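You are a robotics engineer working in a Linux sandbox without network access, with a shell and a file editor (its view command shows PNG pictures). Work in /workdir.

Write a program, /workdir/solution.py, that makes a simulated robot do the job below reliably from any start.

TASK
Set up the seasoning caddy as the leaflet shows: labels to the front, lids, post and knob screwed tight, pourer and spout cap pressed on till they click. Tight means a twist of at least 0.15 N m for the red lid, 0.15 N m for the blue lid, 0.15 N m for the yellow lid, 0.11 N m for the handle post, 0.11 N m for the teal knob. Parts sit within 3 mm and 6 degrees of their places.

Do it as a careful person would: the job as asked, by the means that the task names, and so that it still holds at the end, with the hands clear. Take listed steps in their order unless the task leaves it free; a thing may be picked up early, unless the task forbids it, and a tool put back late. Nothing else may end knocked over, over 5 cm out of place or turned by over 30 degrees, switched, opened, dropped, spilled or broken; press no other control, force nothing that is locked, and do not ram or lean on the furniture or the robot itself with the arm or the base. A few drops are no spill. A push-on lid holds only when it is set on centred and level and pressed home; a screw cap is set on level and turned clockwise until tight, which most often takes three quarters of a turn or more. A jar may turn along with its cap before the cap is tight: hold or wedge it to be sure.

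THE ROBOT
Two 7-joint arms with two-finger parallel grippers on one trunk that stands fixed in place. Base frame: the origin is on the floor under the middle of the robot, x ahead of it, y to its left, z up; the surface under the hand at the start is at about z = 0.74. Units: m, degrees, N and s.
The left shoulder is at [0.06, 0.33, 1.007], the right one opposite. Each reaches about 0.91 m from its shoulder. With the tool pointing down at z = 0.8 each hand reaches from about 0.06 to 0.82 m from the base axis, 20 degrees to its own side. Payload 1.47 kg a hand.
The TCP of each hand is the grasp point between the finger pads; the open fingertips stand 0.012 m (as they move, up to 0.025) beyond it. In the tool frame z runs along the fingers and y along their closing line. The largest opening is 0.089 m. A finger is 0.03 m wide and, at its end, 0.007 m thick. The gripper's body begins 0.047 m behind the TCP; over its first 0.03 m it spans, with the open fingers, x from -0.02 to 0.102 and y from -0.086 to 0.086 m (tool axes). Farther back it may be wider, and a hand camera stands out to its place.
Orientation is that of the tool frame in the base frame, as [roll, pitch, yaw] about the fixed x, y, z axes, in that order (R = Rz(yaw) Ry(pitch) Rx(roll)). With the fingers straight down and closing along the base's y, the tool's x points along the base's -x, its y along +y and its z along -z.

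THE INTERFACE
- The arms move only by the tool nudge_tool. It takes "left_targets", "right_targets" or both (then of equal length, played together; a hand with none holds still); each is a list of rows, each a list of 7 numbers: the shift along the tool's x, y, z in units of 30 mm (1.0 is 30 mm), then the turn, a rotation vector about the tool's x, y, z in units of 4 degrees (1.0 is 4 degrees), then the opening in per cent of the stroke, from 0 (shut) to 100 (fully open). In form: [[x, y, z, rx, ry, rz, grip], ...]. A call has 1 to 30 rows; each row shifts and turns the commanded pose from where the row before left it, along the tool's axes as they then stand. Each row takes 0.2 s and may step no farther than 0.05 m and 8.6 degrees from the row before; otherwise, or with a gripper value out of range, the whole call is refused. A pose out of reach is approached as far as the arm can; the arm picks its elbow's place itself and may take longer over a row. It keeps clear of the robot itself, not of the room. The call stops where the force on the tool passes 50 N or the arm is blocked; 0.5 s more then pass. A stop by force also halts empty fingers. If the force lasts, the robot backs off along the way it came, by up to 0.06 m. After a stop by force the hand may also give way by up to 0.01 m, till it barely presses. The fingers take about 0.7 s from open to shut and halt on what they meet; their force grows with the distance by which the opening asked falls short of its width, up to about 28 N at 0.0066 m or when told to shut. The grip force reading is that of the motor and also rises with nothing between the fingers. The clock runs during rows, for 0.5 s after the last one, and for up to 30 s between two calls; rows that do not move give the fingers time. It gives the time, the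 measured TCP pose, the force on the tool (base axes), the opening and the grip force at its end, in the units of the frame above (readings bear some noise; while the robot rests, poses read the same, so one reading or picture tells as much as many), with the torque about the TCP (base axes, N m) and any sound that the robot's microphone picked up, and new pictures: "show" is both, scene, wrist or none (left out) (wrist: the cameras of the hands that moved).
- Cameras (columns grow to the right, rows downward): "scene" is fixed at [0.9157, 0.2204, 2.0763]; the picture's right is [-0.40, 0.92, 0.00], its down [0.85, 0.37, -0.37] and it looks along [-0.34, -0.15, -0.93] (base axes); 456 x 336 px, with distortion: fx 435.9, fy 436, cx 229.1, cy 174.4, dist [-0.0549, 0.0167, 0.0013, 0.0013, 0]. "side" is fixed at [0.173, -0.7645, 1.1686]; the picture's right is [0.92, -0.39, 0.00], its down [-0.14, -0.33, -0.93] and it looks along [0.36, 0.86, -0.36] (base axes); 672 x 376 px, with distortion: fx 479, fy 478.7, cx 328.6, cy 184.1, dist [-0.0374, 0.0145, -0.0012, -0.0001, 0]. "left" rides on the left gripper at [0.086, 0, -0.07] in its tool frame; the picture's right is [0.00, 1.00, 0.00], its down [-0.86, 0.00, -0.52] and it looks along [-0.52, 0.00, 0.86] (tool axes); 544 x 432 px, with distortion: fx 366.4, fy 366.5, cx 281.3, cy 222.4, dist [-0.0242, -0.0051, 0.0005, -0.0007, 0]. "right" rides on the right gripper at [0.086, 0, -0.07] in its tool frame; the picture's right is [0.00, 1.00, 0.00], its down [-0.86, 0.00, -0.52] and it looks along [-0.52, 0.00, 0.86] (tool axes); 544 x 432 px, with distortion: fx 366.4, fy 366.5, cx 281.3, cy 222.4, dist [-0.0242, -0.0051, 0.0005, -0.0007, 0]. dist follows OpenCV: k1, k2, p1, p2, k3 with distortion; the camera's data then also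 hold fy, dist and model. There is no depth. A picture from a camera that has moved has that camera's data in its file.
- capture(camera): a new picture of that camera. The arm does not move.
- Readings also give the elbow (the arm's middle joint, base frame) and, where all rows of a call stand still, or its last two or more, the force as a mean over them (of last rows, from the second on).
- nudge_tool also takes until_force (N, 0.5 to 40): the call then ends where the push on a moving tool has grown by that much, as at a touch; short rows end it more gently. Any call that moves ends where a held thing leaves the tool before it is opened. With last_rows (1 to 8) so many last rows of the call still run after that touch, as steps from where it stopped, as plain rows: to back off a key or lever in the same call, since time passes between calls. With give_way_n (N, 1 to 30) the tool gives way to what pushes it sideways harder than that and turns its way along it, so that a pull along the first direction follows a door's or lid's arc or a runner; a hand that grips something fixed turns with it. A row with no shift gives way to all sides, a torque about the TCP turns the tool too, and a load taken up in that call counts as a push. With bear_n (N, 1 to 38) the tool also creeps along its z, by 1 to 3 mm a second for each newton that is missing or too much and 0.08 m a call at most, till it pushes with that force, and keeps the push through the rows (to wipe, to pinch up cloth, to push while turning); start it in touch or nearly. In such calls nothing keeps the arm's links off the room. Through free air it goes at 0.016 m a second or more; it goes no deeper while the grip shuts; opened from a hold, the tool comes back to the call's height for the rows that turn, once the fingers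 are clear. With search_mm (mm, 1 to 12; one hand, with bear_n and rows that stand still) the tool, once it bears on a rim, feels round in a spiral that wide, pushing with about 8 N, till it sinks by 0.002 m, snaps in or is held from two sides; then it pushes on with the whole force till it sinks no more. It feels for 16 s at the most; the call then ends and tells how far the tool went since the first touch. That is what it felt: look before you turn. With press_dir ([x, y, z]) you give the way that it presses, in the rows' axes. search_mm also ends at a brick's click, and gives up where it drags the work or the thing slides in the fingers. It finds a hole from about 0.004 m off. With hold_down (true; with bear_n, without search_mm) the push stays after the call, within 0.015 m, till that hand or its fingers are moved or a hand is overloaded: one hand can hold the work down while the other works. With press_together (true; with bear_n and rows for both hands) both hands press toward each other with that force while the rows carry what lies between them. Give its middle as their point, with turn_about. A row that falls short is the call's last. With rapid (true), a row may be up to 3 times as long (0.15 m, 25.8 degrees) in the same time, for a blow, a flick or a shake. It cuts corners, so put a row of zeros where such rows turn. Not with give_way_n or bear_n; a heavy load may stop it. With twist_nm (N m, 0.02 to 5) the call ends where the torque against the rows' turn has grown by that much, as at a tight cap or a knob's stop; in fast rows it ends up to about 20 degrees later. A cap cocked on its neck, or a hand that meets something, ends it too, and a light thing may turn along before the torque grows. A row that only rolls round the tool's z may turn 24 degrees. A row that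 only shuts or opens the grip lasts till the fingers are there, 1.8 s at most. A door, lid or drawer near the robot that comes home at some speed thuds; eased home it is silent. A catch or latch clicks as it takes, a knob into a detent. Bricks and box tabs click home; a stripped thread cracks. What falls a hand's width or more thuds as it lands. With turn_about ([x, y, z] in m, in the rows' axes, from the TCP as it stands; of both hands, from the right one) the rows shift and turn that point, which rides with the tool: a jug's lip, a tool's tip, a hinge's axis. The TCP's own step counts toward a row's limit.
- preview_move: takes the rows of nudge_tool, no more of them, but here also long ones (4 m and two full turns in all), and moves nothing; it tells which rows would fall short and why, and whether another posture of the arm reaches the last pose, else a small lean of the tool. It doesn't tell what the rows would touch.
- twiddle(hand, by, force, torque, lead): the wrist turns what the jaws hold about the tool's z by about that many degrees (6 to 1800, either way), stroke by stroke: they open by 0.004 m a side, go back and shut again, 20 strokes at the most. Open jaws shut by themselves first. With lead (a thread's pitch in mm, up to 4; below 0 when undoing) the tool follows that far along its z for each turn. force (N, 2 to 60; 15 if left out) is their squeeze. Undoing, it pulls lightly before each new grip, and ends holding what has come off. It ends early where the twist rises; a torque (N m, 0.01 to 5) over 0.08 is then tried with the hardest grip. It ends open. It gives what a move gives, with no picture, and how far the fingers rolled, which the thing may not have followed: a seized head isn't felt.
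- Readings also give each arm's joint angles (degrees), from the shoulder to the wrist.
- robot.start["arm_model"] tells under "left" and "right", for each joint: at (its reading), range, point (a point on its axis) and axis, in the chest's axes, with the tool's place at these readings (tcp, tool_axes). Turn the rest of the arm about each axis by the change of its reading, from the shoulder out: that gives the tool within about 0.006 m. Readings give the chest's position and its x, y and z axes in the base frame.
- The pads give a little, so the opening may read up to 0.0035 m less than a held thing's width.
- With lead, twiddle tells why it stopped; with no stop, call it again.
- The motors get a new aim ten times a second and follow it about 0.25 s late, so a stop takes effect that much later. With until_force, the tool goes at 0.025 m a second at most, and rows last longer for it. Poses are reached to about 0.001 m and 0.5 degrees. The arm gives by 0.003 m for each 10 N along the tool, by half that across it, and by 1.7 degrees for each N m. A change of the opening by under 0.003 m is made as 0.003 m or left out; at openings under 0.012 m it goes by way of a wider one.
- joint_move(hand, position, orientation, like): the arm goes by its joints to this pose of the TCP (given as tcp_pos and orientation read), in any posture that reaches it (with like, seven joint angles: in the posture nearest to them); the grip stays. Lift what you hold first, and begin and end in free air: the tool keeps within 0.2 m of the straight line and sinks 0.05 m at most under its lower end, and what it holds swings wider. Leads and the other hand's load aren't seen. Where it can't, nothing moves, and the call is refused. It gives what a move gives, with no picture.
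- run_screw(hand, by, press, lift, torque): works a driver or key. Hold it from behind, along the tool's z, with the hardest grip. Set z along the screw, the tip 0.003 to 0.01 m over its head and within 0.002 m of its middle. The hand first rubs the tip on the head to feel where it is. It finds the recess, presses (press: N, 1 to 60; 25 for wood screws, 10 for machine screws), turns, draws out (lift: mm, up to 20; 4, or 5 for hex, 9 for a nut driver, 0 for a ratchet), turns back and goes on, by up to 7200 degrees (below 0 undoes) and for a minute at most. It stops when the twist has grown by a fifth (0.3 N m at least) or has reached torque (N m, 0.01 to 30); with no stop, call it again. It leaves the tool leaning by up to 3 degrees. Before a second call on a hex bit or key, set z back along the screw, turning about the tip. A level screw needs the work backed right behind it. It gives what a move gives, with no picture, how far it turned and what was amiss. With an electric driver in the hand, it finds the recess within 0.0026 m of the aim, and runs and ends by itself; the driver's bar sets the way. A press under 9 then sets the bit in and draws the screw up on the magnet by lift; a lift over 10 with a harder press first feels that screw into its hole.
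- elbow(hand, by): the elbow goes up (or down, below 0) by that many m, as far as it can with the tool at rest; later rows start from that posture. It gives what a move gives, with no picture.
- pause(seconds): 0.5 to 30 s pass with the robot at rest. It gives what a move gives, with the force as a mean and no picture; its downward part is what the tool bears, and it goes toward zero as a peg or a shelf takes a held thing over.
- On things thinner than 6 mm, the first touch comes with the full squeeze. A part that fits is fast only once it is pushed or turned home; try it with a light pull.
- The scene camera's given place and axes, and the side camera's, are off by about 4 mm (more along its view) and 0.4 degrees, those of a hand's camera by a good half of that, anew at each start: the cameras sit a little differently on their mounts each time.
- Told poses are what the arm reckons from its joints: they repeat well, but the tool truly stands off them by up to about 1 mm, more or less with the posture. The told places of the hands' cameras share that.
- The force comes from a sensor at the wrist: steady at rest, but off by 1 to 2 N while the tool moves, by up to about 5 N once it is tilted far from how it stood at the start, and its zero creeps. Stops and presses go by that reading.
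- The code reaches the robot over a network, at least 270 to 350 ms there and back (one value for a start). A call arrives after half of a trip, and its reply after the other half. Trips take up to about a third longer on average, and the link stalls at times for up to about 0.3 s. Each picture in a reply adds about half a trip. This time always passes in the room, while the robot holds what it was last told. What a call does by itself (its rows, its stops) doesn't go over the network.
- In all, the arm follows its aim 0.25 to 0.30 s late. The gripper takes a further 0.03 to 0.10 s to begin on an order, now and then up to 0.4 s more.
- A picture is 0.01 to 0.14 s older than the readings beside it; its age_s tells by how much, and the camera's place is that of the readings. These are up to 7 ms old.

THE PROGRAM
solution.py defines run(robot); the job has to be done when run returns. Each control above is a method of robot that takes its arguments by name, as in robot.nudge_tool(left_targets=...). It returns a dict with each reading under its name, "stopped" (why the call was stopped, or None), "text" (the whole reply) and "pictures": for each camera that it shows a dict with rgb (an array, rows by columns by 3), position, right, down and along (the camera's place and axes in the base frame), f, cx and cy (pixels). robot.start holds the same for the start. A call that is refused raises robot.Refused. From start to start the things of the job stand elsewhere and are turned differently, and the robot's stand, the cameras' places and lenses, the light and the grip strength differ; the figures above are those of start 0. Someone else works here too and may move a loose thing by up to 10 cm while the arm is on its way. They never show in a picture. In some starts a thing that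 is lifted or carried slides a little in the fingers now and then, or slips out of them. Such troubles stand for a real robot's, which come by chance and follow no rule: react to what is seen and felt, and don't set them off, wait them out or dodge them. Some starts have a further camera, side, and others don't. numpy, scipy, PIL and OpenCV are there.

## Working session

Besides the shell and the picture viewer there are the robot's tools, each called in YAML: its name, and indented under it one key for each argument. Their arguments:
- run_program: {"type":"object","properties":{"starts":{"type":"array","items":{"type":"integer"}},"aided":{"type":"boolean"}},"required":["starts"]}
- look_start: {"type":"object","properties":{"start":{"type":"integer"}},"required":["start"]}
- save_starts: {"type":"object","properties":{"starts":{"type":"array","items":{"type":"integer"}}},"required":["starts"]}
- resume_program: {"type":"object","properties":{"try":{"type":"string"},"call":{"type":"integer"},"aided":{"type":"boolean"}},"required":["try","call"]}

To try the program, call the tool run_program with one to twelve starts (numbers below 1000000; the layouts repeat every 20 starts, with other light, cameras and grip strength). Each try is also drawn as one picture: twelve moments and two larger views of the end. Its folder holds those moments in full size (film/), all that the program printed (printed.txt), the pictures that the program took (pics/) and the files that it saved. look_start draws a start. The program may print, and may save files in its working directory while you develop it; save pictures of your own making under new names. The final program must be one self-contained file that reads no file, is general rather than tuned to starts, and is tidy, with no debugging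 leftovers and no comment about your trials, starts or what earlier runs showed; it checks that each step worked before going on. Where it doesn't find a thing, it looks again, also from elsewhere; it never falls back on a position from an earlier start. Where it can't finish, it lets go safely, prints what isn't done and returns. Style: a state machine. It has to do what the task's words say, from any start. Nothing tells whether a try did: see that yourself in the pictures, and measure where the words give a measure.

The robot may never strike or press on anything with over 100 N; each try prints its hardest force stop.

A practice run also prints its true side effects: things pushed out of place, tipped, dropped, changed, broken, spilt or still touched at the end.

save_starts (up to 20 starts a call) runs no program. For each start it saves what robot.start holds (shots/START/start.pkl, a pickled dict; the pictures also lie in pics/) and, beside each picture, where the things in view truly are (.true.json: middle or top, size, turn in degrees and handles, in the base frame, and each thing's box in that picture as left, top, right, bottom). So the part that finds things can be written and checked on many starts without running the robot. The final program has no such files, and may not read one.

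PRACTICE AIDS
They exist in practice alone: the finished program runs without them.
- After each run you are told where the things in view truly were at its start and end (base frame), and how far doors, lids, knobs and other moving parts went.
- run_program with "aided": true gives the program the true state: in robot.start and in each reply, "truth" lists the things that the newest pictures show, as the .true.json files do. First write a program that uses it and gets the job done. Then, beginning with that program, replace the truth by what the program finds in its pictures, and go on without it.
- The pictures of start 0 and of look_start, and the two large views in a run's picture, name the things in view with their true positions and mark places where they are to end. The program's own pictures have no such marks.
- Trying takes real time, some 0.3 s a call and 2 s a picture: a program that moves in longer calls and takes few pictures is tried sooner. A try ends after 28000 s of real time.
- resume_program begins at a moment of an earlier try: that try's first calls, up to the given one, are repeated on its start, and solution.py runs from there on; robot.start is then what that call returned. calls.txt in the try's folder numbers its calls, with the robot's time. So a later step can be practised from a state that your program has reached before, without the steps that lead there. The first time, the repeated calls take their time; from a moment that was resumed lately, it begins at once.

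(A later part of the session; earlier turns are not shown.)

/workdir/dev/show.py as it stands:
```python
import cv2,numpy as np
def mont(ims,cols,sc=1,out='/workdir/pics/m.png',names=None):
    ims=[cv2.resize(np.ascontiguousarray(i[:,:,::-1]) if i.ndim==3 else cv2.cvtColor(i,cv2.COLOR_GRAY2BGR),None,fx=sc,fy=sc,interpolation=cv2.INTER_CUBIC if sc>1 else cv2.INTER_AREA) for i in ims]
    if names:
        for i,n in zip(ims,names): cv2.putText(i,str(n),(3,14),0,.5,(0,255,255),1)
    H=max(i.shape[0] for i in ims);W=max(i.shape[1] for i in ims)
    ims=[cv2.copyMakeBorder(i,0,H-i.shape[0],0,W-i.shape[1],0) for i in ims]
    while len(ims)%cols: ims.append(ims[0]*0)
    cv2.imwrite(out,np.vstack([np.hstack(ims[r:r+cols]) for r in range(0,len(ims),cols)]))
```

```bash
cd /workdir && cat dev/p1_kin.py dev/p2_shapes.py dev/p3_kinds.py
```

```text
"""Sets up the seasoning caddy as its leaflet shows."""
import copy
import functools
import math

import cv2
import numpy as np
from scipy.spatial.transform import Rotation

UP = np.array([0.0, 0.0, 1.0])
HANDS = ("left", "right")


def unit(v):
    v = np.asarray(v, float)
    return v / np.maximum(np.linalg.norm(v, axis=-1, keepdims=True), 1e-12)


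def dot(a, b):
    return np.sum(a * b, axis=-1)


def wrap(degrees, period=360.0):
    return (degrees + period / 2) % period - period / 2


def heading(degrees):
    a = np.radians(degrees)
    return np.stack([np.cos(a), np.sin(a), 0 * a], -1)


def turn(axis, degrees):
    """Rotation matrices about unit axes."""
    vec = np.asarray(axis, float) * np.radians(np.asarray(degrees, float))[..., None]
    return Rotation.from_rotvec(vec.reshape(-1, 3)).as_matrix().reshape(vec.shape[:-1] + (3, 3))


def rotvec(R):
    return Rotation.from_matrix(R).as_rotvec()


def angle_about(axis, a, b):
    return np.degrees(np.arctan2(dot(np.cross(a, b), axis), dot(a, b)))


def pointing_down(yaw, pitch=0.0, roll=0.0):
    """Tool axes with the camera toward `yaw`; pitch leans the hand back from the camera, roll sideways."""
    return turn(UP, yaw) @ turn([0, 1, 0], -np.asarray(pitch)) @ turn([1, 0, 0], 180.0 + np.asarray(roll))


class Arm:
    """Kinematics of one arm, from the model that the robot tells."""

    SQUARE = np.array([0.0, 0.0, 0.0, 90.0, 0.0, 90.0, 0.0])
    # Link, place from the shoulder in the square posture, radius.
    BALLS = np.array([
        (2, 0, -.07, 0, .055), (2, 0, -.07, .11, .055), (2, 0, 0, .13, .055), (3, 0, 0, .21, .05),
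        (3, .0525, 0, .293, .052), (4, .0525, .07, .293, .048), (4, .13, .07, .37, .048),
        (4, .13, 0, .37, .048), (4, .21, 0, .37, .046), (5, .27, .03, .37, .035), (5, .33, .07, .37, .03),
        (5, .395, .065, .37, .043), (6, .395, 0, .37, .045), (6, .471, 0, .39, .043), (6, .471, 0, .33, .04)])

    def __init__(self, start, hand):
        model = start["arm_model"][hand]
        chest, origin = np.array(start["chest axes"]).T, np.array(start["chest position"])
        self.limits = np.array(model["range"], float)
        self.at = np.array(model["at"], float)
        self.points = np.array(model["point"]) @ chest.T + origin
        self.axes = unit(np.array(model["axis"]) @ chest.T)
        self.tcp = chest @ model["tcp"] + origin
        self.tool = Rotation.from_matrix(chest @ np.array(model["tool_axes"]).T).as_matrix()
        self.tcp, self.tool, self.points, self.axes = (a[0] for a in self.forward(self.SQUARE[None]))
        self.at = self.SQUARE
        self.shoulder = self.points[0]

    def links(self, q):
        """How each link has moved from the reference posture: rotations and shifts."""
        steps = turn(self.axes, q - self.at)
        R, t = np.broadcast_to(np.eye(3), (len(q), 3, 3)), np.zeros((len(q), 3))
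        Rs, ts = [], []
        for i in range(7):
            t = t + np.einsum("nij,nj->ni", R, self.points[i] - steps[:, i] @ self.points[i])
            R = R @ steps[:, i]
            Rs.append(R)
            ts.append(t)
        return np.stack(Rs, 1), np.stack(ts, 1)

    def forward(self, q):
        R, t = self.links(q)
        return (R[:, 6] @ self.tcp + t[:, 6], R[:, 6] @ self.tool,
                np.einsum("nkij,kj->nki", R, self.points) + t, np.einsum("nkij,kj->nki", R, self.axes))

    def balls(self, q):
        R, t = self.links(q)
        link = self.BALLS[:, 0].astype(int) - 1
        return np.einsum("nkij,kj->nki", R[:, link], self.shoulder + self.BALLS[:, 1:4]) + t[:, link]

    def postures(self, p, R):
        """The elbow-up joint angles that give a tool pose, and how far each leans from upright."""
        upper, fore = self.points[3] - self.shoulder, self.points[4] - self.points[3]
        flange = self.tcp - self.points[4]
        l1, l2 = np.linalg.norm(upper), np.linalg.norm(fore)
        a = R[:, 2]
        spin = np.radians(np.arange(0.0, 360.0, 3.0))[:, None]
        e = np.tile(np.cos(spin) * R[:, 0] + np.sin(spin) * R[:, 1], (2, 1))
        branch = np.repeat([1.0, -1.0], len(spin))
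        d = p + flange[2] * a - flange[0] * e - self.shoulder
        far = np.linalg.norm(d, axis=1)
        d = unit(d)
        at_wrist = np.arccos(np.clip((l2 ** 2 + far ** 2 - l1 ** 2) / (2 * l2 * far), -1, 1))
        at_shoulder = np.arccos(np.clip((l1 ** 2 + far ** 2 - l2 ** 2) / (2 * l1 * far), -1, 1))
        ratio = np.cos(at_wrist + math.atan2(fore[2], fore[0])) / np.hypot(dot(e, d), d @ a)
        theta = (np.arctan2(d @ a, dot(e, d)) + branch * np.arccos(np.clip(ratio, -1, 1)))[:, None]
        forearm = np.cos(theta) * e + np.sin(theta) * a
        side = unit(np.cross(d, forearm))
        above = np.cross(d, side)
        rise = (at_shoulder + math.atan2(upper[0], upper[2]))[:, None]
        arm = np.cos(rise) * d + np.sin(rise) * above
        wrist = np.cross(e, a)
        lean = angle_about(d, unit(UP - d * d[:, 2:]), above)
        keep = (np.abs(ratio) < 1) & (far < l1 + l2 - 0.004) & (np.abs(lean) < 75)
        signs = np.sign(dot(self.axes, np.array([UP, [0, 1, 0], UP, [0, 1, 0], [1, 0, 0], [0, 1, 0], UP])))
        out = []
        for way in (1.0, -1.0):
            hinge = way * unit(np.cross(UP, arm))
            q = np.stack([angle_about(UP, np.array([0, 1.0, 0]), hinge), angle_about(hinge, UP, arm),
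                          angle_about(arm, hinge, side), angle_about(side, arm, forearm) - 90,
                          angle_about(forearm, side, wrist), angle_about(wrist, forearm, e),
                          angle_about(-a, e * np.sign(self.tool[0, 0]), R[:, 0])], 1)
            out.append(wrap(self.SQUARE + q * signs))
        q, lean, keep = np.vstack(out), np.tile(lean, 2), np.tile(keep, 2)
        keep &= self.room(q).min(axis=1) > 2
        return q[keep], lean[keep]

    def room(self, q):
        """Degrees left to each joint's nearer limit."""
        return np.minimum(q - self.limits[:, 0], self.limits[:, 1] - q)

    def follow(self, q, poses):
        """The joint angles on the way through tool poses, the joints moving as little as they can."""
        q, way = np.array(q, float), []
        for p, R in poses:
            for _ in range(6):
                at, axes_now, points, axes = (v[0] for v in self.forward(q[None]))
                miss = np.r_[p - at, 0.3 * rotvec(R @ axes_now.T)]
                if np.linalg.norm(miss) < 3e-4:
                    break
                J = np.vstack([np.cross(axes, at - points).T, 0.3 * axes.T])
                q = q + np.degrees(J.T @ np.linalg.solve(J @ J.T + 2e-5 * np.eye(6), miss))
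            if np.linalg.norm(miss) > 1e-3:
                return None
            way.append(q)
        return np.array(way)


EDGE_SPACING = 0.0025
FAINT = 0.06


def pose(p=(0, 0, 0), R=np.eye(3)):
    T = np.eye(4)
    T[:3, :3], T[:3, 3] = R, p
    return T


def standing(p, yaw):
    return pose(p, turn(UP, yaw))


def raised(T, by):
    return pose(T[:3, 3] + by * UP, T[:3, :3])


def yaw_of(T):
    return math.degrees(math.atan2(T[1, 0], T[0, 0]))


def tilt_of(T):
    return math.degrees(math.acos(np.clip(T[2, 2], -1, 1)))


def outward(T, points):
    return points @ T[:3, :3].T + T[:3, 3]


def inward(T, points):
    return (points - T[:3, 3]) @ T[:3, :3]


class Prism:
    """A rectangle with rounded corners, drawn out along z. Sizes are given in mm."""

    def __init__(self, foot, top, half, corner=None, at=(0, 0), colour=None, edges="", facing_front=False):
        half_x, half_y = np.broadcast_to(half, 2)
        self.half = np.array([half_x, half_y, (top - foot) / 2]) / 1000
        self.corner = (min(half_x, half_y) if corner is None else corner) / 1000
        self.frame = pose(R=turn([1, 0, 0], 90.0 * facing_front)) @ pose(np.array([*at, (foot + top) / 2]) / 1000)
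        self.colour, self.edges = colour, edges
        self.solid = top > foot
        self.ring, self.normals = self.rim(max(12, int(self.girth() / EDGE_SPACING)))

    def rim(self, count):
        """Evenly spread points round the section, with their outward normals."""
        angle = np.arange(0.0, 360.0, 3.0) + 1.5
        normals = heading(angle)
        line = np.sign(normals) * (self.half - self.corner) + self.corner * normals
        line, normals = np.vstack([line, line[:1]]), np.vstack([normals, normals[:1]])
        way = np.r_[0, np.cumsum(np.linalg.norm(np.diff(line, axis=0), axis=1) + 1e-9)]
        where = (np.arange(count) + 0.5) * way[-1] / count
        points, normals = (np.stack([np.interp(where, way, c) for c in a.T], 1) for a in (line, normals))
        return points, unit(normals)

    def girth(self):
        return 4 * (self.half[0] + self.half[1] - 2 * self.corner) + 2 * math.pi * self.corner

    def wire(self):
        """Points on both rims and on four lines between them."""
        spacing = 0.006
        rim = self.rim(max(8, int(self.girth() / spacing)))[0]
        diagonal = heading(np.arange(45.0, 360.0, 90.0))
        corners = np.sign(diagonal) * (self.half - self.corner) + self.corner * diagonal
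        heights = np.linspace(-1, 1, 2 + int(2 * self.half[2] / spacing)) * self.half[2]
        points = [rim + z * UP for z in heights[[0, -1]]] + [corners + z * UP for z in heights]
        return outward(self.frame, np.vstack(points))

    def edge_points(self, eye):
        """Points and directions of the edges that face an eye: top rim, bottom rim and side outlines."""
        eye, height = inward(self.frame, eye), self.half[2]
        facing = (dot(eye - self.ring, self.normals) > 0) & self.solid
        points, tangents = [np.zeros((0, 3))], [np.zeros((0, 3))]
        for name, sign in (("t", 1), ("b", -1)):
            if name in self.edges:
                shown = facing | (sign * eye[2] > height)
                points.append(self.ring[shown] + sign * height * UP)
                tangents.append(np.cross(UP, self.normals[shown]))
        if "s" in self.edges and facing.any():
            bearing = angle_about(UP, -eye * [1, 1, 0], self.ring - eye * [1, 1, 0])
            heights = np.arange(EDGE_SPACING / 2 - height, height, EDGE_SPACING)[:, None] * UP
            points += [self.ring[side] + heights for side in (bearing.argmin(), bearing.argmax())]
            tangents += [np.tile(UP, (2 * len(heights), 1))]
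        return outward(self.frame, np.vstack(points)), np.vstack(tangents) @ self.frame[:3, :3].T

    def skin(self):
        """Points on the top and the side, away from their edges, with their normals."""
        inset = min(0.0022, self.half[0] / 2)
        rim, normals = self.rim(int(np.clip(self.girth() / 0.007, 8, 60)))
        points = [(rim - inset * normals) * size + self.half[2] * UP for size in (1, 0.6)]
        facing = [np.tile(UP, (len(rim) * len(points), 1))]
        for z in np.arange(0.004 - self.half[2], self.half[2] - 0.002, 0.009):
            points.append(rim + z * UP)
            facing.append(normals)
        return outward(self.frame, np.vstack(points)), np.vstack(facing) @ self.frame[:3, :3].T

    def distance(self, points):
        q = np.abs(inward(self.frame, points)) - self.half
        x, y, z = q[..., 0] + self.corner, q[..., 1] + self.corner, q[..., 2]
        side = np.hypot(np.maximum(x, 0), np.maximum(y, 0)) + np.minimum(np.maximum(x, y), 0) - self.corner
        return np.hypot(np.maximum(side, 0), np.maximum(z, 0)) + np.minimum(np.maximum(side, z), 0)

    def hides(self, eye, points, grown):
        """Whether the prism, grown by a margin, stands between the eye and each point."""
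        eye, half = inward(self.frame, eye), np.maximum(self.half + grown, 1e-5)
        ray = inward(self.frame, points) - eye + 1e-12
        low, high = (-half - eye) / ray, (half - eye) / ray
        enter, leave = np.minimum(low, high).max(axis=1), np.maximum(low, high).min(axis=1)
        radius = np.hypot(*(self.half[:2] - self.corner)) + self.corner + grown
        a, b = dot(ray[:, :2], ray[:, :2]), ray[:, :2] @ eye[:2]
        root = np.sqrt(np.maximum(b * b - a * (eye[:2] @ eye[:2] - radius ** 2), 0))
        return np.maximum(np.maximum(enter, (-b - root) / a), 0) < np.minimum(np.minimum(leave, (root - b) / a), 1)


class Shape:
    """A rigid body made of prisms; flat ones are only marks on it."""

    def __init__(self, *prisms, in_sight=None):
        self.prisms = prisms
        self.solids = [prism for prism in prisms if prism.solid]
        self.in_sight = self.solids[:in_sight]
        self.wire = np.vstack([prism.wire for prism in self.solids])
        self.low, self.high = self.wire.min(axis=0), self.wire.max(axis=0)
        self.middle = (self.low + self.high) / 2
        self.radius = np.linalg.norm(self.wire - self.middle, axis=1).max()

    def paint(self):
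        """For each coloured prism, the points of its surface that no later prism covers, and their normals."""
        parts = []
        for i, prism in enumerate(self.prisms):
            if prism.colour:
                points, normals = prism.skin()
                bare = np.all([np.ones(len(points))] + [p.distance(points) > 0.001 for p in self.prisms[i + 1:]], 0)
                parts.append((prism, points[bare], normals[bare]))
        return parts

    def distance(self, points):
        return np.min([prism.distance(points) for prism in self.solids], axis=0)

    def nearest(self, points, within):
        close = points[((points > self.low - within) & (points < self.high + within)).all(axis=1)]
        return min(within, self.distance(close).min()) if len(close) else within

    def gap(self, T, other, other_T, within):
        """The distance between two placed shapes, or `within` if it is larger."""
        apart = np.linalg.norm(outward(T, self.middle) - outward(other_T, other.middle))
        if apart > self.radius + other.radius + within:
            return within
        relative = np.linalg.solve(T, other_T)
        return min(self.nearest(outward(relative, other.wire), within),
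                   other.nearest(inward(relative, self.wire), within))


@functools.lru_cache(maxsize=None)
def gripper_shape(millimetres):
    half = millimetres / 2
    tip = 55 * math.cos(math.asin((half - 9) / 55)) - 29.9
    fingers = [Prism(foot, top, (width, out / 2), 0, (0, side * (half + out / 2)))
               for foot, top, width, out in ((tip - 12, tip, 16, 7.5), (tip - 40, tip - 12, 16, 14),
                                             (tip - 56, tip - 38, 16, 26), (-85, tip - 56, 12, 44))
               for side in (1, -1)]
    return Shape(*fingers, Prism(-90, -43, (30, 53), 10), Prism(-180, -90, (38, 53), 25), Prism(-250, -180, 42),
                 Prism(-120, -78, (15, 22), 0, (-45, 0)), Prism(-104, -60, (24, 18), 0, (90, 0)),
                 Prism(-128, -90, (25, 15), 0, (55, 0)), in_sight=6)


def gripper(opening):
    return gripper_shape(round(opening * 1000))


TABLE = 0.74
POCKETS = {"garlic": (-125, "red"), "salt": (-55, "blue"), "pepper": (55, "yellow"), "cruet": (125, "green")}
# Redness and blueness against the table, and the range of brightness against it, all on a log scale.
COLOURS = {"table": (0.0, 0.0, -0.2, 0.15), "red": (0.85, 0.08, -1.4, -0.2), "blue": (-0.28, 0.48, -1.35, -0.2),
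           "yellow": (0.16, -0.75, -1.15, 0.05), "green": (-0.45, -0.25, -1.35, -0.3),
           "teal": (-0.75, 0.12, -1.3, 0.05), "wood": (0.19, -0.29, -1.1, 0.0), "black": (-0.02, 0.11, -3.0, -0.8),
           "white": (-0.045, 0.11, -0.4, 0.5), "glass": (-0.08, 0.09, -0.4, 0.35), "tan": (0.06, -0.08, -0.75, 0.0),
           "garlic": (0.065, -0.125, -0.7, 0.2), "salt": (-0.04, 0.1, -0.5, 0.45),
           "pepper": (0.0, 0.01, -1.1, -0.3), "sauce": (0.09, 0.02, -1.2, -0.45)}


def shaker(contents):
    return Shape(Prism(0, 67, 22.8, 3, colour=contents, edges="bst"), Prism(67, 85.5, 17.9, edges="st"),
                 Prism(85.5, 85.5, 18.7, colour="glass"), Prism(85.2, 85.2, 14.9, edges="t"),
                 Prism(85.6, 85.6, 11, colour=contents))


def lid(colour):
    return Shape(Prism(0, 22.5, 21.9, colour=colour, edges="bst"))


SHAPES = {
    "caddy": Shape(Prism(0, 29.4, (159.8, 54.8), 2, colour="wood", edges="t"), Prism(30, 44, 4, at=(0, 20)),
                   Prism(30, 57.4, 11, at=(0, -34), edges="t"),
                   *(mark for x, colour in POCKETS.values() for mark in (
                       Prism(29.2, 29.2, 24, 0, (x, 0), edges="t"), Prism(30, 30, (25, 11), 0, (x, -41), colour, "t"),
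                       Prism(30, 30, (22, 6.4), 0, (x, -41), edges="t")))),
    "garlic": shaker("garlic"), "salt": shaker("salt"), "pepper": shaker("pepper"),
    "cruet": Shape(Prism(0, 79, 22.7, 3, colour="sauce", edges="bs"), Prism(79, 94, 15, colour="sauce"),
                   Prism(94, 111.5, 12, colour="tan", edges="st"), Prism(111.7, 111.7, 8.9, edges="t")),
    "post": Shape(Prism(0, 129.8, 12.45, colour="wood", edges="bst"), Prism(130, 142, 4, edges="s")),
    "spoon": Shape(Prism(0, 87, 4.5, colour="teal", edges="s"),
                   Prism(-1, 5.7, 13.6, at=(0, 100), colour="teal", edges="t", facing_front=True)),
    "knob": Shape(Prism(0, 16, 12.9, colour="teal", edges="bs"), Prism(16.5, 30, 20.4, colour="teal", edges="bs"),
                  Prism(30, 34, 17.8, colour="teal", edges="t")),
    "pourer": Shape(Prism(0, 16.5, 15.9, colour="green", edges="bst"), Prism(16.5, 38, 4, edges="s")),
    "red lid": lid("red"), "blue lid": lid("blue"), "yellow lid": lid("yellow"),
    "sifter": Shape(Prism(0, 7.5, 14), Prism(7.5, 16.3, 17.1, colour="white", edges="bst")),
    "cap": Shape(Prism(0, 21, 8.8, colour="black", edges="bst")),
}
# The turn about its own axis after which a thing's shape is the same again; the others are round.
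PERIODS = {"caddy": 360, "spoon": 360, **dict.fromkeys(POCKETS, 90)}


class Thing:
    def __init__(self, kind, T):
        self.kind, self.shape, self.pose = kind, SHAPES[kind], T
```

```bash
cd /workdir && cat dev/p4_vision.py dev/lib.py dev/data.py dev/cands.py dev/survey0.py
```

```text
TINT = np.array([[1, -1, 0], [0, -1, 1], [1 / 3, 1 / 3, 1 / 3]], np.float32)


def sample(image, uv):
    """The picture's values at any array of pixel places."""
    flat = np.resize(uv.reshape(-1, 2).astype(np.float32), (uv.size // 1024 + 1, 512, 2))
    values = cv2.remap(image, flat, None, cv2.INTER_LINEAR, borderMode=cv2.BORDER_REPLICATE)
    return values.reshape(-1, *image.shape[2:])[:uv.size // 2].reshape(*uv.shape[:-1], *image.shape[2:])


def tints(image):
    """Redness, blueness and brightness of each pixel against the table round it, on a log scale."""
    tint = np.log(image + 8) @ TINT.T
    small = cv2.resize(tint, None, fx=0.125, fy=0.125, interpolation=cv2.INTER_AREA)
    rough = np.abs(small[..., 2] - cv2.medianBlur(small[..., 2], 5))
    hue = np.array([0.07, -0.16], np.float32)
    for width in (0.08, 0.05, 0.03, 0.03):
        weight = np.exp(-np.sum((small[..., :2] - hue) ** 2, axis=2) / (2 * width ** 2) - (rough / 0.04) ** 2)
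        weight = weight * (small[..., 2] > 3.9) + 1e-9
        hue = np.average(small[..., :2].reshape(-1, 2), axis=0, weights=weight.ravel()).astype(np.float32)
    light, amount = np.average(small[..., 2], weights=weight), 1e-3
    for blur in (10, 3):
        light = (cv2.GaussianBlur(weight * small[..., 2], (0, 0), blur) + amount * light) / (
            cv2.GaussianBlur(weight, (0, 0), blur) + amount)
        amount = 0.02
    tint[..., :2] -= hue
    tint[..., 2] -= cv2.resize(light, image.shape[1::-1])
    return tint


def likeness(tint, colour):
    """How well tints fit a colour, from 0 to 1; cameras differ in how strong they make it."""
    hue, (darkest, brightest) = np.array(COLOURS[colour][:2], np.float32), COLOURS[colour][2:]
    strength = np.clip(tint[..., :2] @ hue / (hue @ hue + 1e-9), 0.55, 1.4)
    spread = 0.03 + 0.12 * np.linalg.norm(hue)
    off = np.maximum(np.maximum(darkest - tint[..., 2], tint[..., 2] - brightest), 0) / 0.15
    like = np.exp(-0.5 * (np.sum((tint[..., :2] - strength[..., None] * hue) ** 2, axis=-1) / spread ** 2 + off ** 2))
    return like if colour == "table" else like * (1 - likeness(tint, "table"))


def twisted(T, twist):
    """A pose shifted, and turned about its own origin, along the base's axes."""
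    return pose(T[:3, 3] + twist[:3], Rotation.from_rotvec(twist[3:]).as_matrix() @ T[:3, :3])


class View:
    """A picture of a hand's camera, with the tool's pose and the camera's mount on the tool."""

    def __init__(self, picture, hand, tool, opening, mount):
        self.hand, self.tool, self.opening = hand, tool, opening
        self.focus = np.array([picture["f"], picture.get("fy", picture["f"])])
        self.centre = np.array([picture["cx"], picture["cy"]])
        self.lens = picture.get("dist", np.zeros(5))
        self.image = cv2.GaussianBlur(picture["rgb"].astype(np.float32), (0, 0), 0.7)
        self.size = np.array(self.image.shape[1::-1])
        self.tint = tints(self.image)
        self.likeness = functools.lru_cache(maxsize=2)(functools.partial(likeness, self.tint))
        self.mount_at(mount)

    def mount_at(self, mount):
        self.mount, self.frame = mount, self.tool @ mount
        self.eye = self.frame[:3, 3]
        self.drawn = None, None

    def project(self, points):
        local = inward(self.frame, points)
        x, y = np.moveaxis(np.clip(local[..., :2] / np.maximum(local[..., 2:], 1e-3), -1.5, 1.5), -1, 0)
        k1, k2, p1, p2, k3 = self.lens
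        r = x * x + y * y
        scale = 1 + r * (k1 + r * (k2 + r * k3)) + 2 * p1 * y + 2 * p2 * x
        return np.stack([x * scale + p2 * r, y * scale + p1 * r], -1) * self.focus + self.centre

    def frames(self, uv, border=3):
        return ((uv > border) & (uv < self.size - 1 - border)).all(axis=-1)

    def depths(self, things):
        """For each pixel, the distance beyond which the fingers or one of these things hide everything."""
        state = [thing.pose.tobytes() for thing in things]
        if self.drawn[0] == state:
            return self.drawn[1]
        depth = np.full(self.size[::-1], np.inf, np.float32)
        self.drawn = state, depth
        parts = [(np.linalg.norm(wire - self.eye, axis=1).max(), wire)
                 for shape, T in [(gripper(self.opening), self.tool)] + [(t.shape, t.pose) for t in things]
                 for wire in (outward(T, prism.wire) for prism in shape.in_sight)]
        for far, wire in sorted(parts, key=lambda part: -part[0]):
            hull = cv2.convexHull(np.rint(self.project(wire)).astype(np.int32))
            cv2.fillConvexPoly(depth, hull, float(far))
            cv2.polylines(depth, [hull], True, float(far), 7)
        return depth

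    def pixels(self, points):
        """Each point's row and column, and whether it is in the picture."""
        uv = self.project(points)
        column, row = np.moveaxis(np.clip(np.rint(uv), 0, self.size - 1).astype(int), -1, 0)
        return (row, column), self.frames(uv)

    def shows(self, points, shape, T, others):
        """Which of a placed shape's points are in the picture and hidden by nothing."""
        seen = self.frames(self.project(points))
        way = outward(T, shape.middle) - self.eye
        for other, at, grown in [(shape, T, -0.0004), (gripper(self.opening), self.tool, 0.002)] + [
                (thing.shape, thing.pose, 0.002) for thing in others]:
            middle = outward(at, other.middle) - self.eye
            aside = middle - way * np.clip(middle @ way / (way @ way), 0, 1)
            if not seen.any() or np.linalg.norm(aside) > shape.radius + other.radius:
                continue
            eye, local = inward(at, self.eye), inward(at, points)
            for prism in other.in_sight:
                seen &= ~prism.hides(eye, local, grown)
        return seen


class Outline:
    """Edges that a body at T should show in a view, and how they move in it with the body."""

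    def __init__(self, view, T, points, tangents):
        self.view, self.points = view, outward(T, points)
        self.uv = view.project(self.points)
        slopes = (view.project(self.points[:, None] + 1e-4 * np.eye(3)) - self.uv[:, None]) / 1e-4
        along = np.einsum("ni,nij->nj", tangents @ T[:3, :3].T, slopes)
        self.normals = unit(along[:, ::-1] * [1, -1])
        self.push = np.einsum("nij,nj->ni", slopes, self.normals)
        self.motion = np.c_[self.push, np.cross(self.points - T[:3, 3], self.push)]
        self.length = np.minimum(np.linalg.norm(along, axis=1) * EDGE_SPACING / 2.5, 1)

    def contrast(self, reach):
        """The steps in colour across each edge, every half pixel to `reach` pixels either side."""
        offsets = np.arange(-2 * reach - 1, 2 * reach + 2) / 2
        line = sample(self.view.image, self.uv[:, None] + offsets[:, None] * self.normals[:, None])
        middle = line[:, 2 * reach - 3:2 * reach + 6].mean(axis=(1, 2))
        return np.linalg.norm(line[:, 2:] - line[:, :-2], axis=2) / (middle[:, None] + 25)

    def offsets(self, reach):
        """How many pixels away the nearest clear edge lies, and how clear it is, from 0 to 1."""
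        step = self.contrast(reach + 1)
        before, here, after = step[:, :-2], step[:, 1:-1], step[:, 2:]
        places = np.arange(-2 * reach - 1, 2 * reach + 2) / 2 + 0.25 * (after - before) / np.maximum(
            2 * here - before - after, 1e-6)
        clear = np.where((here >= before) & (here > after), here ** 2 / (here ** 2 + FAINT ** 2), 0)
        best = np.argmax(clear * np.sqrt(here) / (1 + (places / reach) ** 2), axis=1)[:, None]
        return np.clip(np.take_along_axis(places, best, 1)[:, 0], -9, 9), np.take_along_axis(clear, best, 1)[:, 0]

    def measure(self, reach=2):
        """The offsets, and the weight that each deserves."""
        offsets, clear = self.offsets(reach)
        return offsets, self.length * clear / (1 + (offsets / (0.45 * reach)) ** 2) ** 2


def outlines(shape, T, views, others):
    found = []
    for view in views:
        if view.frames(view.project(outward(T, shape.middle)), -1500 * shape.radius):
            eye = inward(T, view.eye)
            points, tangents = (np.vstack(a) for a in zip(*(p.edge_points(eye) for p in shape.prisms if p.edges)))
            seen = view.shows(outward(T, points), shape, T, others)
            if seen.any():
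                found.append(Outline(view, T, points[seen], tangents[seen]))
    return found


def fit(outlines_at, T, free):
    """Moves a body till its edges lie on those seen. `free` holds the twists by which it may be off at most.

    Gives the pose and the share of its edges that the pictures bear out."""
    found = outlines_at(T)
    if not found:
        return T, 0.0
    motion = np.vstack([o.motion for o in found]) @ free.T
    spans = np.abs(motion).max(axis=0)
    reach = int(min(spans.sum(), 60)) + 3
    step = np.vstack([np.sqrt(np.minimum(o.contrast(reach), 0.4)) * o.length[:, None] for o in found])
    pitch = max(1.0, (np.prod(2 * spans[spans > 3] + 1) / 6000) ** (1 / max(np.sum(spans > 3), 1)))
    grid = np.stack(np.meshgrid(*(np.linspace(-1, 1, 2 * math.ceil(s / pitch) + 1) if s > 3 else 0.0
                                  for s in spans)), -1)
    grid, some = grid.reshape(-1, len(free)), np.arange(0, len(step), 1 + len(step) // 500)
    columns = np.clip(np.rint(2 * (grid @ motion[some].T + reach)), 0, 4 * reach).astype(int)
    amount = grid[np.argmax(step[some, columns].sum(axis=1) * (1 - 0.02 * dot(grid, grid)))]
    for reach in (4, 3, 2, 2):
        found = outlines_at(twisted(T, amount @ free))
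        if not found:
            return T, 0.0
        motion = np.vstack([o.motion for o in found]) @ free.T
        offsets, weights = (np.concatenate(a) for a in zip(*(o.measure(reach) for o in found)))
        amount = amount + np.linalg.solve((motion.T * weights) @ motion + np.eye(len(free)),
                                          (motion.T * weights) @ offsets - amount)
    return twisted(T, amount @ free), weights.sum() / max(sum(o.length.sum() for o in found), 12)


def on_table(shift, degrees=0.0):
    """The twists of a thing that stays on the table."""
    return np.diag([shift, shift, 0, 0, 0, math.radians(degrees)])[[0, 1, 5] if degrees else [0, 1]]


# Straight pieces of a wide open finger's outline as the camera sees it, in mm along the tool's axes.
FINGER_OUTLINE = np.array([[(12.0, 44.4, 11.15), (-8.0, 44.4, 11.15)], [(-13.9, 44.4, 7.0), (-13.9, 44.4, -9.0)],
                           [(15.0, 48.0, 11.75), (15.0, 51.5, 11.75)], [(15.0, 52.45, 11.0), (15.0, 52.45, -1.0)],
                           [(15.0, 53.4, -7.0), (15.0, 53.4, -16.0)]])


def true_mount(views):
    """The camera's place on the tool, from where it sees the open fingers in these views."""
    view = copy.copy(views[0])
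    view.image, view.tool = np.mean([v.image for v in views], axis=0), pose()
    view.mount_at(view.mount)
    ends = np.vstack([FINGER_OUTLINE, FINGER_OUTLINE * [1, -1, 1]]) / 1000
    points = np.linspace(ends[:, 0], ends[:, 1], 10).reshape(-1, 3)
    tangents = np.tile(unit(ends[:, 1] - ends[:, 0]), (10, 1))
    free = np.diag([0.008, 0.006, 0.008, 0.004, 0.004, 0.004])
    seen_at, support = fit(lambda T: [Outline(view, T, points, tangents)], pose(), free)
    return np.linalg.solve(seen_at, view.mount) if support > 0.5 else view.mount


def agreement(shape, T, views, others):
    """How well the pictures show a placed shape's colours, from 0 to 1, and how many times over they show it."""
    shares, shown = [], []
    for prism, points, normals in shape.paint:
        points, total, like = outward(T, points), 0.0, 0.0
        for view in views:
            facing = dot(normals @ T[:3, :3].T, unit(view.eye - points))
            weight = facing * (facing > 0.2) * view.shows(points, shape, T, others)
            like += weight @ likeness(sample(view.tint, view.project(points)), prism.colour)
            total += weight.sum()
        if total > 1:
            shares.append(like / total)
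        shown.append(total / len(points))
    return np.mean(shares) if shares else 0.0, np.mean(shown)


def colour_layers(shape, rest):
    """Level cuts through a resting shape: colour, height, points inside and points just outside."""
    layers = []
    for prism, points, normals in shape.paint:
        wire, top = outward(rest, prism.wire), outward(rest, points[normals @ rest[2, :3] > 0.6])
        hull = cv2.convexHull(wire[:, :2].astype(np.float32))[:, 0]
        rim = np.linspace(hull, np.roll(hull, 1, axis=0), 4).reshape(-1, 2)
        centre = (hull.min(axis=0) + hull.max(axis=0)) / 2
        around = rim + 0.007 * unit(rim - centre)
        if len(top) > 2:
            layers.append((prism.colour, top[:, 2].mean(), top[:, :2], around))
        for z in np.arange(wire[:, 2].min() + 0.015, wire[:, 2].max() - 0.025, 0.04):
            layers.append((prism.colour, z, centre + 0.7 * (rim - centre), around))
    return layers


def likely_places(kind, rest, views, others, low, high, count):
    """The poses on the table between two corners at which a kind's colours show best from above."""
    cell, shape = 0.003, SHAPES[kind]
    rest = pose([*-outward(rest, shape.middle)[:2], 0]) @ rest
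    margin = math.ceil(shape.radius / cell) + 4
    xs, ys = (np.arange(a - margin * cell, b + margin * cell, cell) for a, b in zip(low, high))
    layers, maps = colour_layers(shape, rest), []
    for colour, z, _, _ in layers:
        grid = np.stack(np.broadcast_arrays(xs[:, None], ys, z), -1)
        maps.append(colour_map(colour, grid, views, others))
    period = PERIODS.get(kind, 1) if rest[2, 2] > 0.5 else 360
    yaws, scores = np.arange(0.0, period, np.clip(0.6 / shape.radius, 3, 15)), []
    for yaw in yaws:
        score = 0.0
        for like, (_, _, inside, around) in zip(maps, layers):
            kernel = np.zeros((2 * margin + 1,) * 2, np.float32)
            for points, weight in ((inside, 1.0), (around, -0.8)):
                cells = np.rint(points @ turn(UP, yaw)[:2, :2].T / cell).astype(int) + margin
                np.add.at(kernel, tuple(cells.T), weight / len(points))
            score = score + cv2.filter2D(like, -1, kernel)
        scores.append(score[margin:-margin, margin:-margin] / len(layers))
    best, places = np.max(scores, axis=0), []
    while len(places) < count and best.max() > 0.08:
        i, j = np.unravel_index(best.argmax(), best.shape)
        yaw = yaws[np.argmax([score[i, j] for score in scores])]
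        places.append((best[i, j], standing([xs[i + margin], ys[j + margin], 0], yaw) @ rest))
        best[max(i - 7, 0):i + 8, max(j - 7, 0):j + 8] = 0
    return places


def colour_map(colour, points, views, others):
    """How much each point shows a colour, over the views that have it in plain sight."""
    like, seen = 0.0, 0.5
    for view in views:
        at, inside = view.pixels(points)
        free = inside & (view.depths(others)[at] > np.linalg.norm(points - view.eye, axis=-1))
        like, seen = like + free * view.likeness(colour)[at], seen + free
    return np.float32(like / seen)
import glob,sys,os
sys.path.insert(0,'/workdir/dev')
for f in sorted(glob.glob('/workdir/dev/p[0-9]_*.py')): exec(compile(open(f).read(),f,'exec'))
from data import *
from show import mont
np.set_printoptions(precision=2,suppress=True,linewidth=170)
def toolof(st,h): return pose(st[h+'_tcp_pos'],Rotation.from_euler('xyz',st[h+'_orientation'],degrees=True).as_matrix())
class TT:
    def __init__(s,kind,T): s.kind=s.name=kind;s.shape=SHAPES[kind];s.pose=T
def true_things(T):
    out=[]
    for t in T:
        c=np.array(t['centre'])
        if t['tilt']>45: P=pose(c,turn(UP,t['yaw'])@turn([0,1,0],90.))@pose([0,0,-t['size'][2]/2])
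        else: P=standing([c[0],c[1],t['foot_top_z'][0]],t['yaw'])
        out.append(TT(t['kind'],P));out[-1].t=t
    return out
NOM=pose([.086,0,-.07],Rotation.from_matrix(np.array([[0,1,0],[-.8557,0,-.5175],[-.5175,0,.8557]]).T).as_matrix())
def told(p): return pose(p['position'],Rotation.from_matrix(np.array([p['right'],p['down'],p['along']]).T).as_matrix())
def load_views(i,cam=False,cal=True):
    d,T=survey(i)
    V=[View(p,h,told(p)@np.linalg.inv(NOM) if cam else toolof(st,h),st[h+'_opening'],NOM) for h,p,st,_ in d]
    for h in HANDS*cal:
        m=true_mount([v for v in V if v.hand==h])
        for v in V:
            if v.hand==h: v.mount_at(m)
    return V,true_things(T)
def fit_thing(t,V,TH,free,T=None):
    oth=[x for x in TH if x is not t]
    return fit(lambda T:outlines(t.shape,T,V,oth),t.pose if T is None else T,free)
def draw(v,things,sc=1,crop=None):
    im=cv2.resize(np.clip(v.image,0,255).astype(np.uint8),None,fx=sc,fy=sc,interpolation=cv2.INTER_CUBIC)
    for t in things:
      for o in outlines(t.shape,t.pose,[v],[x for x in things if x is not t]):
        for u in (o.uv+.5)*sc-.5: cv2.circle(im,(int(round(u[0])),int(round(u[1]))),0 if sc<3 else 1,(255,0,255),-1)
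    if crop is not None:
        c=v.project(outward(crop[0].pose,crop[0].shape.middle))*sc
        im=cv2.getRectSubPix(im,(crop[1],crop[1]),(float(c[0]),float(c[1])))
    return im
import pickle,sys,numpy as np
sys.path.insert(0,'/workdir/dev')
SHORT={'bamboo caddy base':'caddy','garlic shaker':'garlic','salt shaker':'salt','pepper shaker':'pepper','oyster sauce cruet':'cruet','sifter top':'sifter','red lid':'red lid','blue lid':'blue lid','yellow lid':'yellow lid','green pourer':'pourer','black spout cap':'cap','handle post':'post','teal knob':'knob','teal spice spoon':'spoon'}
def survey(i):
    d=pickle.load(open(f'/workdir/data/survey{i}.pkl','rb'));T={}
    for v in d:
        for t in v[3] or []: T[(t['name'],tuple(t['centre']))]=dict(t,kind=SHORT[t['name']])
    return d,list(T.values())
exec(open('/workdir/dev/lib.py').read())
import time
R=[]
for s in range(int(sys.argv[1]),int(sys.argv[2])):
    V,TH=load_views(s);known=[];t0=time.time()
    for kind in SHAPES:
        mine=[t for t in TH if t.kind==kind]
        rest=pose([0,0,.745 if kind=='spoon' else .74]) if mine[0].t['tilt']<45 else pose([0,0,.749],turn([0,1,0],90.))
        P=likely_places(kind,rest,V,known,(.2,-.45),(.8,.58),len(mine)+3)
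        for rank,(sc,T) in enumerate(P):
            T2,sup=max((fit(lambda T:outlines(SHAPES[kind],T,V,known),T@standing([0,0,0],a),on_table(.007,17 if kind!='caddy' else 3)) for a in ((0,30,60) if kind in POCKETS else (0,))),key=lambda r:r[1])
            err=min(np.linalg.norm(outward(T2,t.shape.middle)-outward(t.pose,t.shape.middle)) for t in mine)
            dy=wrap(yaw_of(T2)-yaw_of(mine[0].pose),PERIODS.get(kind,1))
            ag,sh=agreement(SHAPES[kind],T2,V,known)
            R.append((s,kind,[sc,sup,ag,sh,err*1e3,abs(dy),rank],T2))
        if kind=='caddy': known+=mine
    print(s,round(time.time()-t0,1),end='; ')
pickle.dump(R,open(f'/workdir/data/cands{sys.argv[1]}.pkl','wb'))

import pickle
TABLE=.74
def viewpoint(x,y,yaw,pitch,dist=.42,roll=0):
    R=pointing_down(yaw,pitch,roll)
    ray=R@np.array([-math.sin(math.radians(20)),0,math.cos(math.radians(20))])
    eye=np.array([x,y,TABLE])-ray*dist
    return pose(eye-R@np.array([.086,0,-.07]),R)
VIEWS=[('right',.35,-.18,0,8),('right',.62,-.18,0,20),('right',.48,-.22,90,15),('right',.48,-.05,-80,5),('right',.26,-.40,0,0),
('left',.48,.10,-80,15),('left',.50,.40,-90,-5),('left',.62,.27,0,20),('left',.35,.25,0,8),('left',.45,.24,20,-8),('left',.48,.33,80,25)]
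def best(A,T,q0):
    q,l=A.postures(T[:3,3],T[:3,:3])
    if not len(q): return None,9
    y=(A.balls(q)[:,:,1]+A.BALLS[:,4]).max(1)
    c=abs(l)+.1*abs(q-q0)[:,[0,2,4]].sum(1)+3000*np.maximum(y-.45,0)+np.maximum(15-A.room(q).min(1),0)*2
    return q[np.argmin(c)],c.min()
def check(A,q0,q1):
    q=np.linspace(q0,q1,30);p,R,_,_=A.forward(q)
    P=np.einsum('nij,kj->nki',R,gripper(.089).wire)+p[:,None]
    return max((A.balls(q)[:,:,1]+A.BALLS[:,4]).max(),P[...,1].max()),P[...,2].min()
def run(robot):
    st=robot.start;A={h:Arm(st,h) for h in HANDS};out=[]
    for h in HANDS: out.append((h,st['pictures'][h],{k:v for k,v in st.items() if k not in('pictures','truth')},st.get('truth')))
    for h,x,y,yaw,pitch in VIEWS:
        T=viewpoint(x,y,yaw,pitch);q0=np.array(st[h+'_joint angles']);q,c=best(A[h],T,q0)
        if q is None: print('no',h,x,y);continue
        ym,zm=check(A[h],q0,q)
        if ym>max(.475,check(A[h],q0,q0)[0]+.008) or zm<.95: print('skip',h,x,y,ym,zm);continue
        t=st['time']
        try: st=robot.joint_move(hand=h,position=T[:3,3].tolist(),orientation=Rotation.from_matrix(T[:3,:3]).as_euler('xyz',degrees=True).tolist(),like=q.tolist())
        except robot.Refused as e: print('refused',h,x,y,e);continue
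        if st['stopped']: print(h,x,y,'dt %.1f dq %.0f miss %.1f'%(st['time']-t,abs(q-q0).max(),abs(q-st[h+'_joint angles']).max()),st['stopped'] or '')
        r=robot.capture(camera=h)
        out.append((h,r['pictures'][h],{k:v for k,v in st.items() if k not in('pictures','truth')},r.get('truth')))
    pickle.dump(out,open('survey.pkl','wb'))
```

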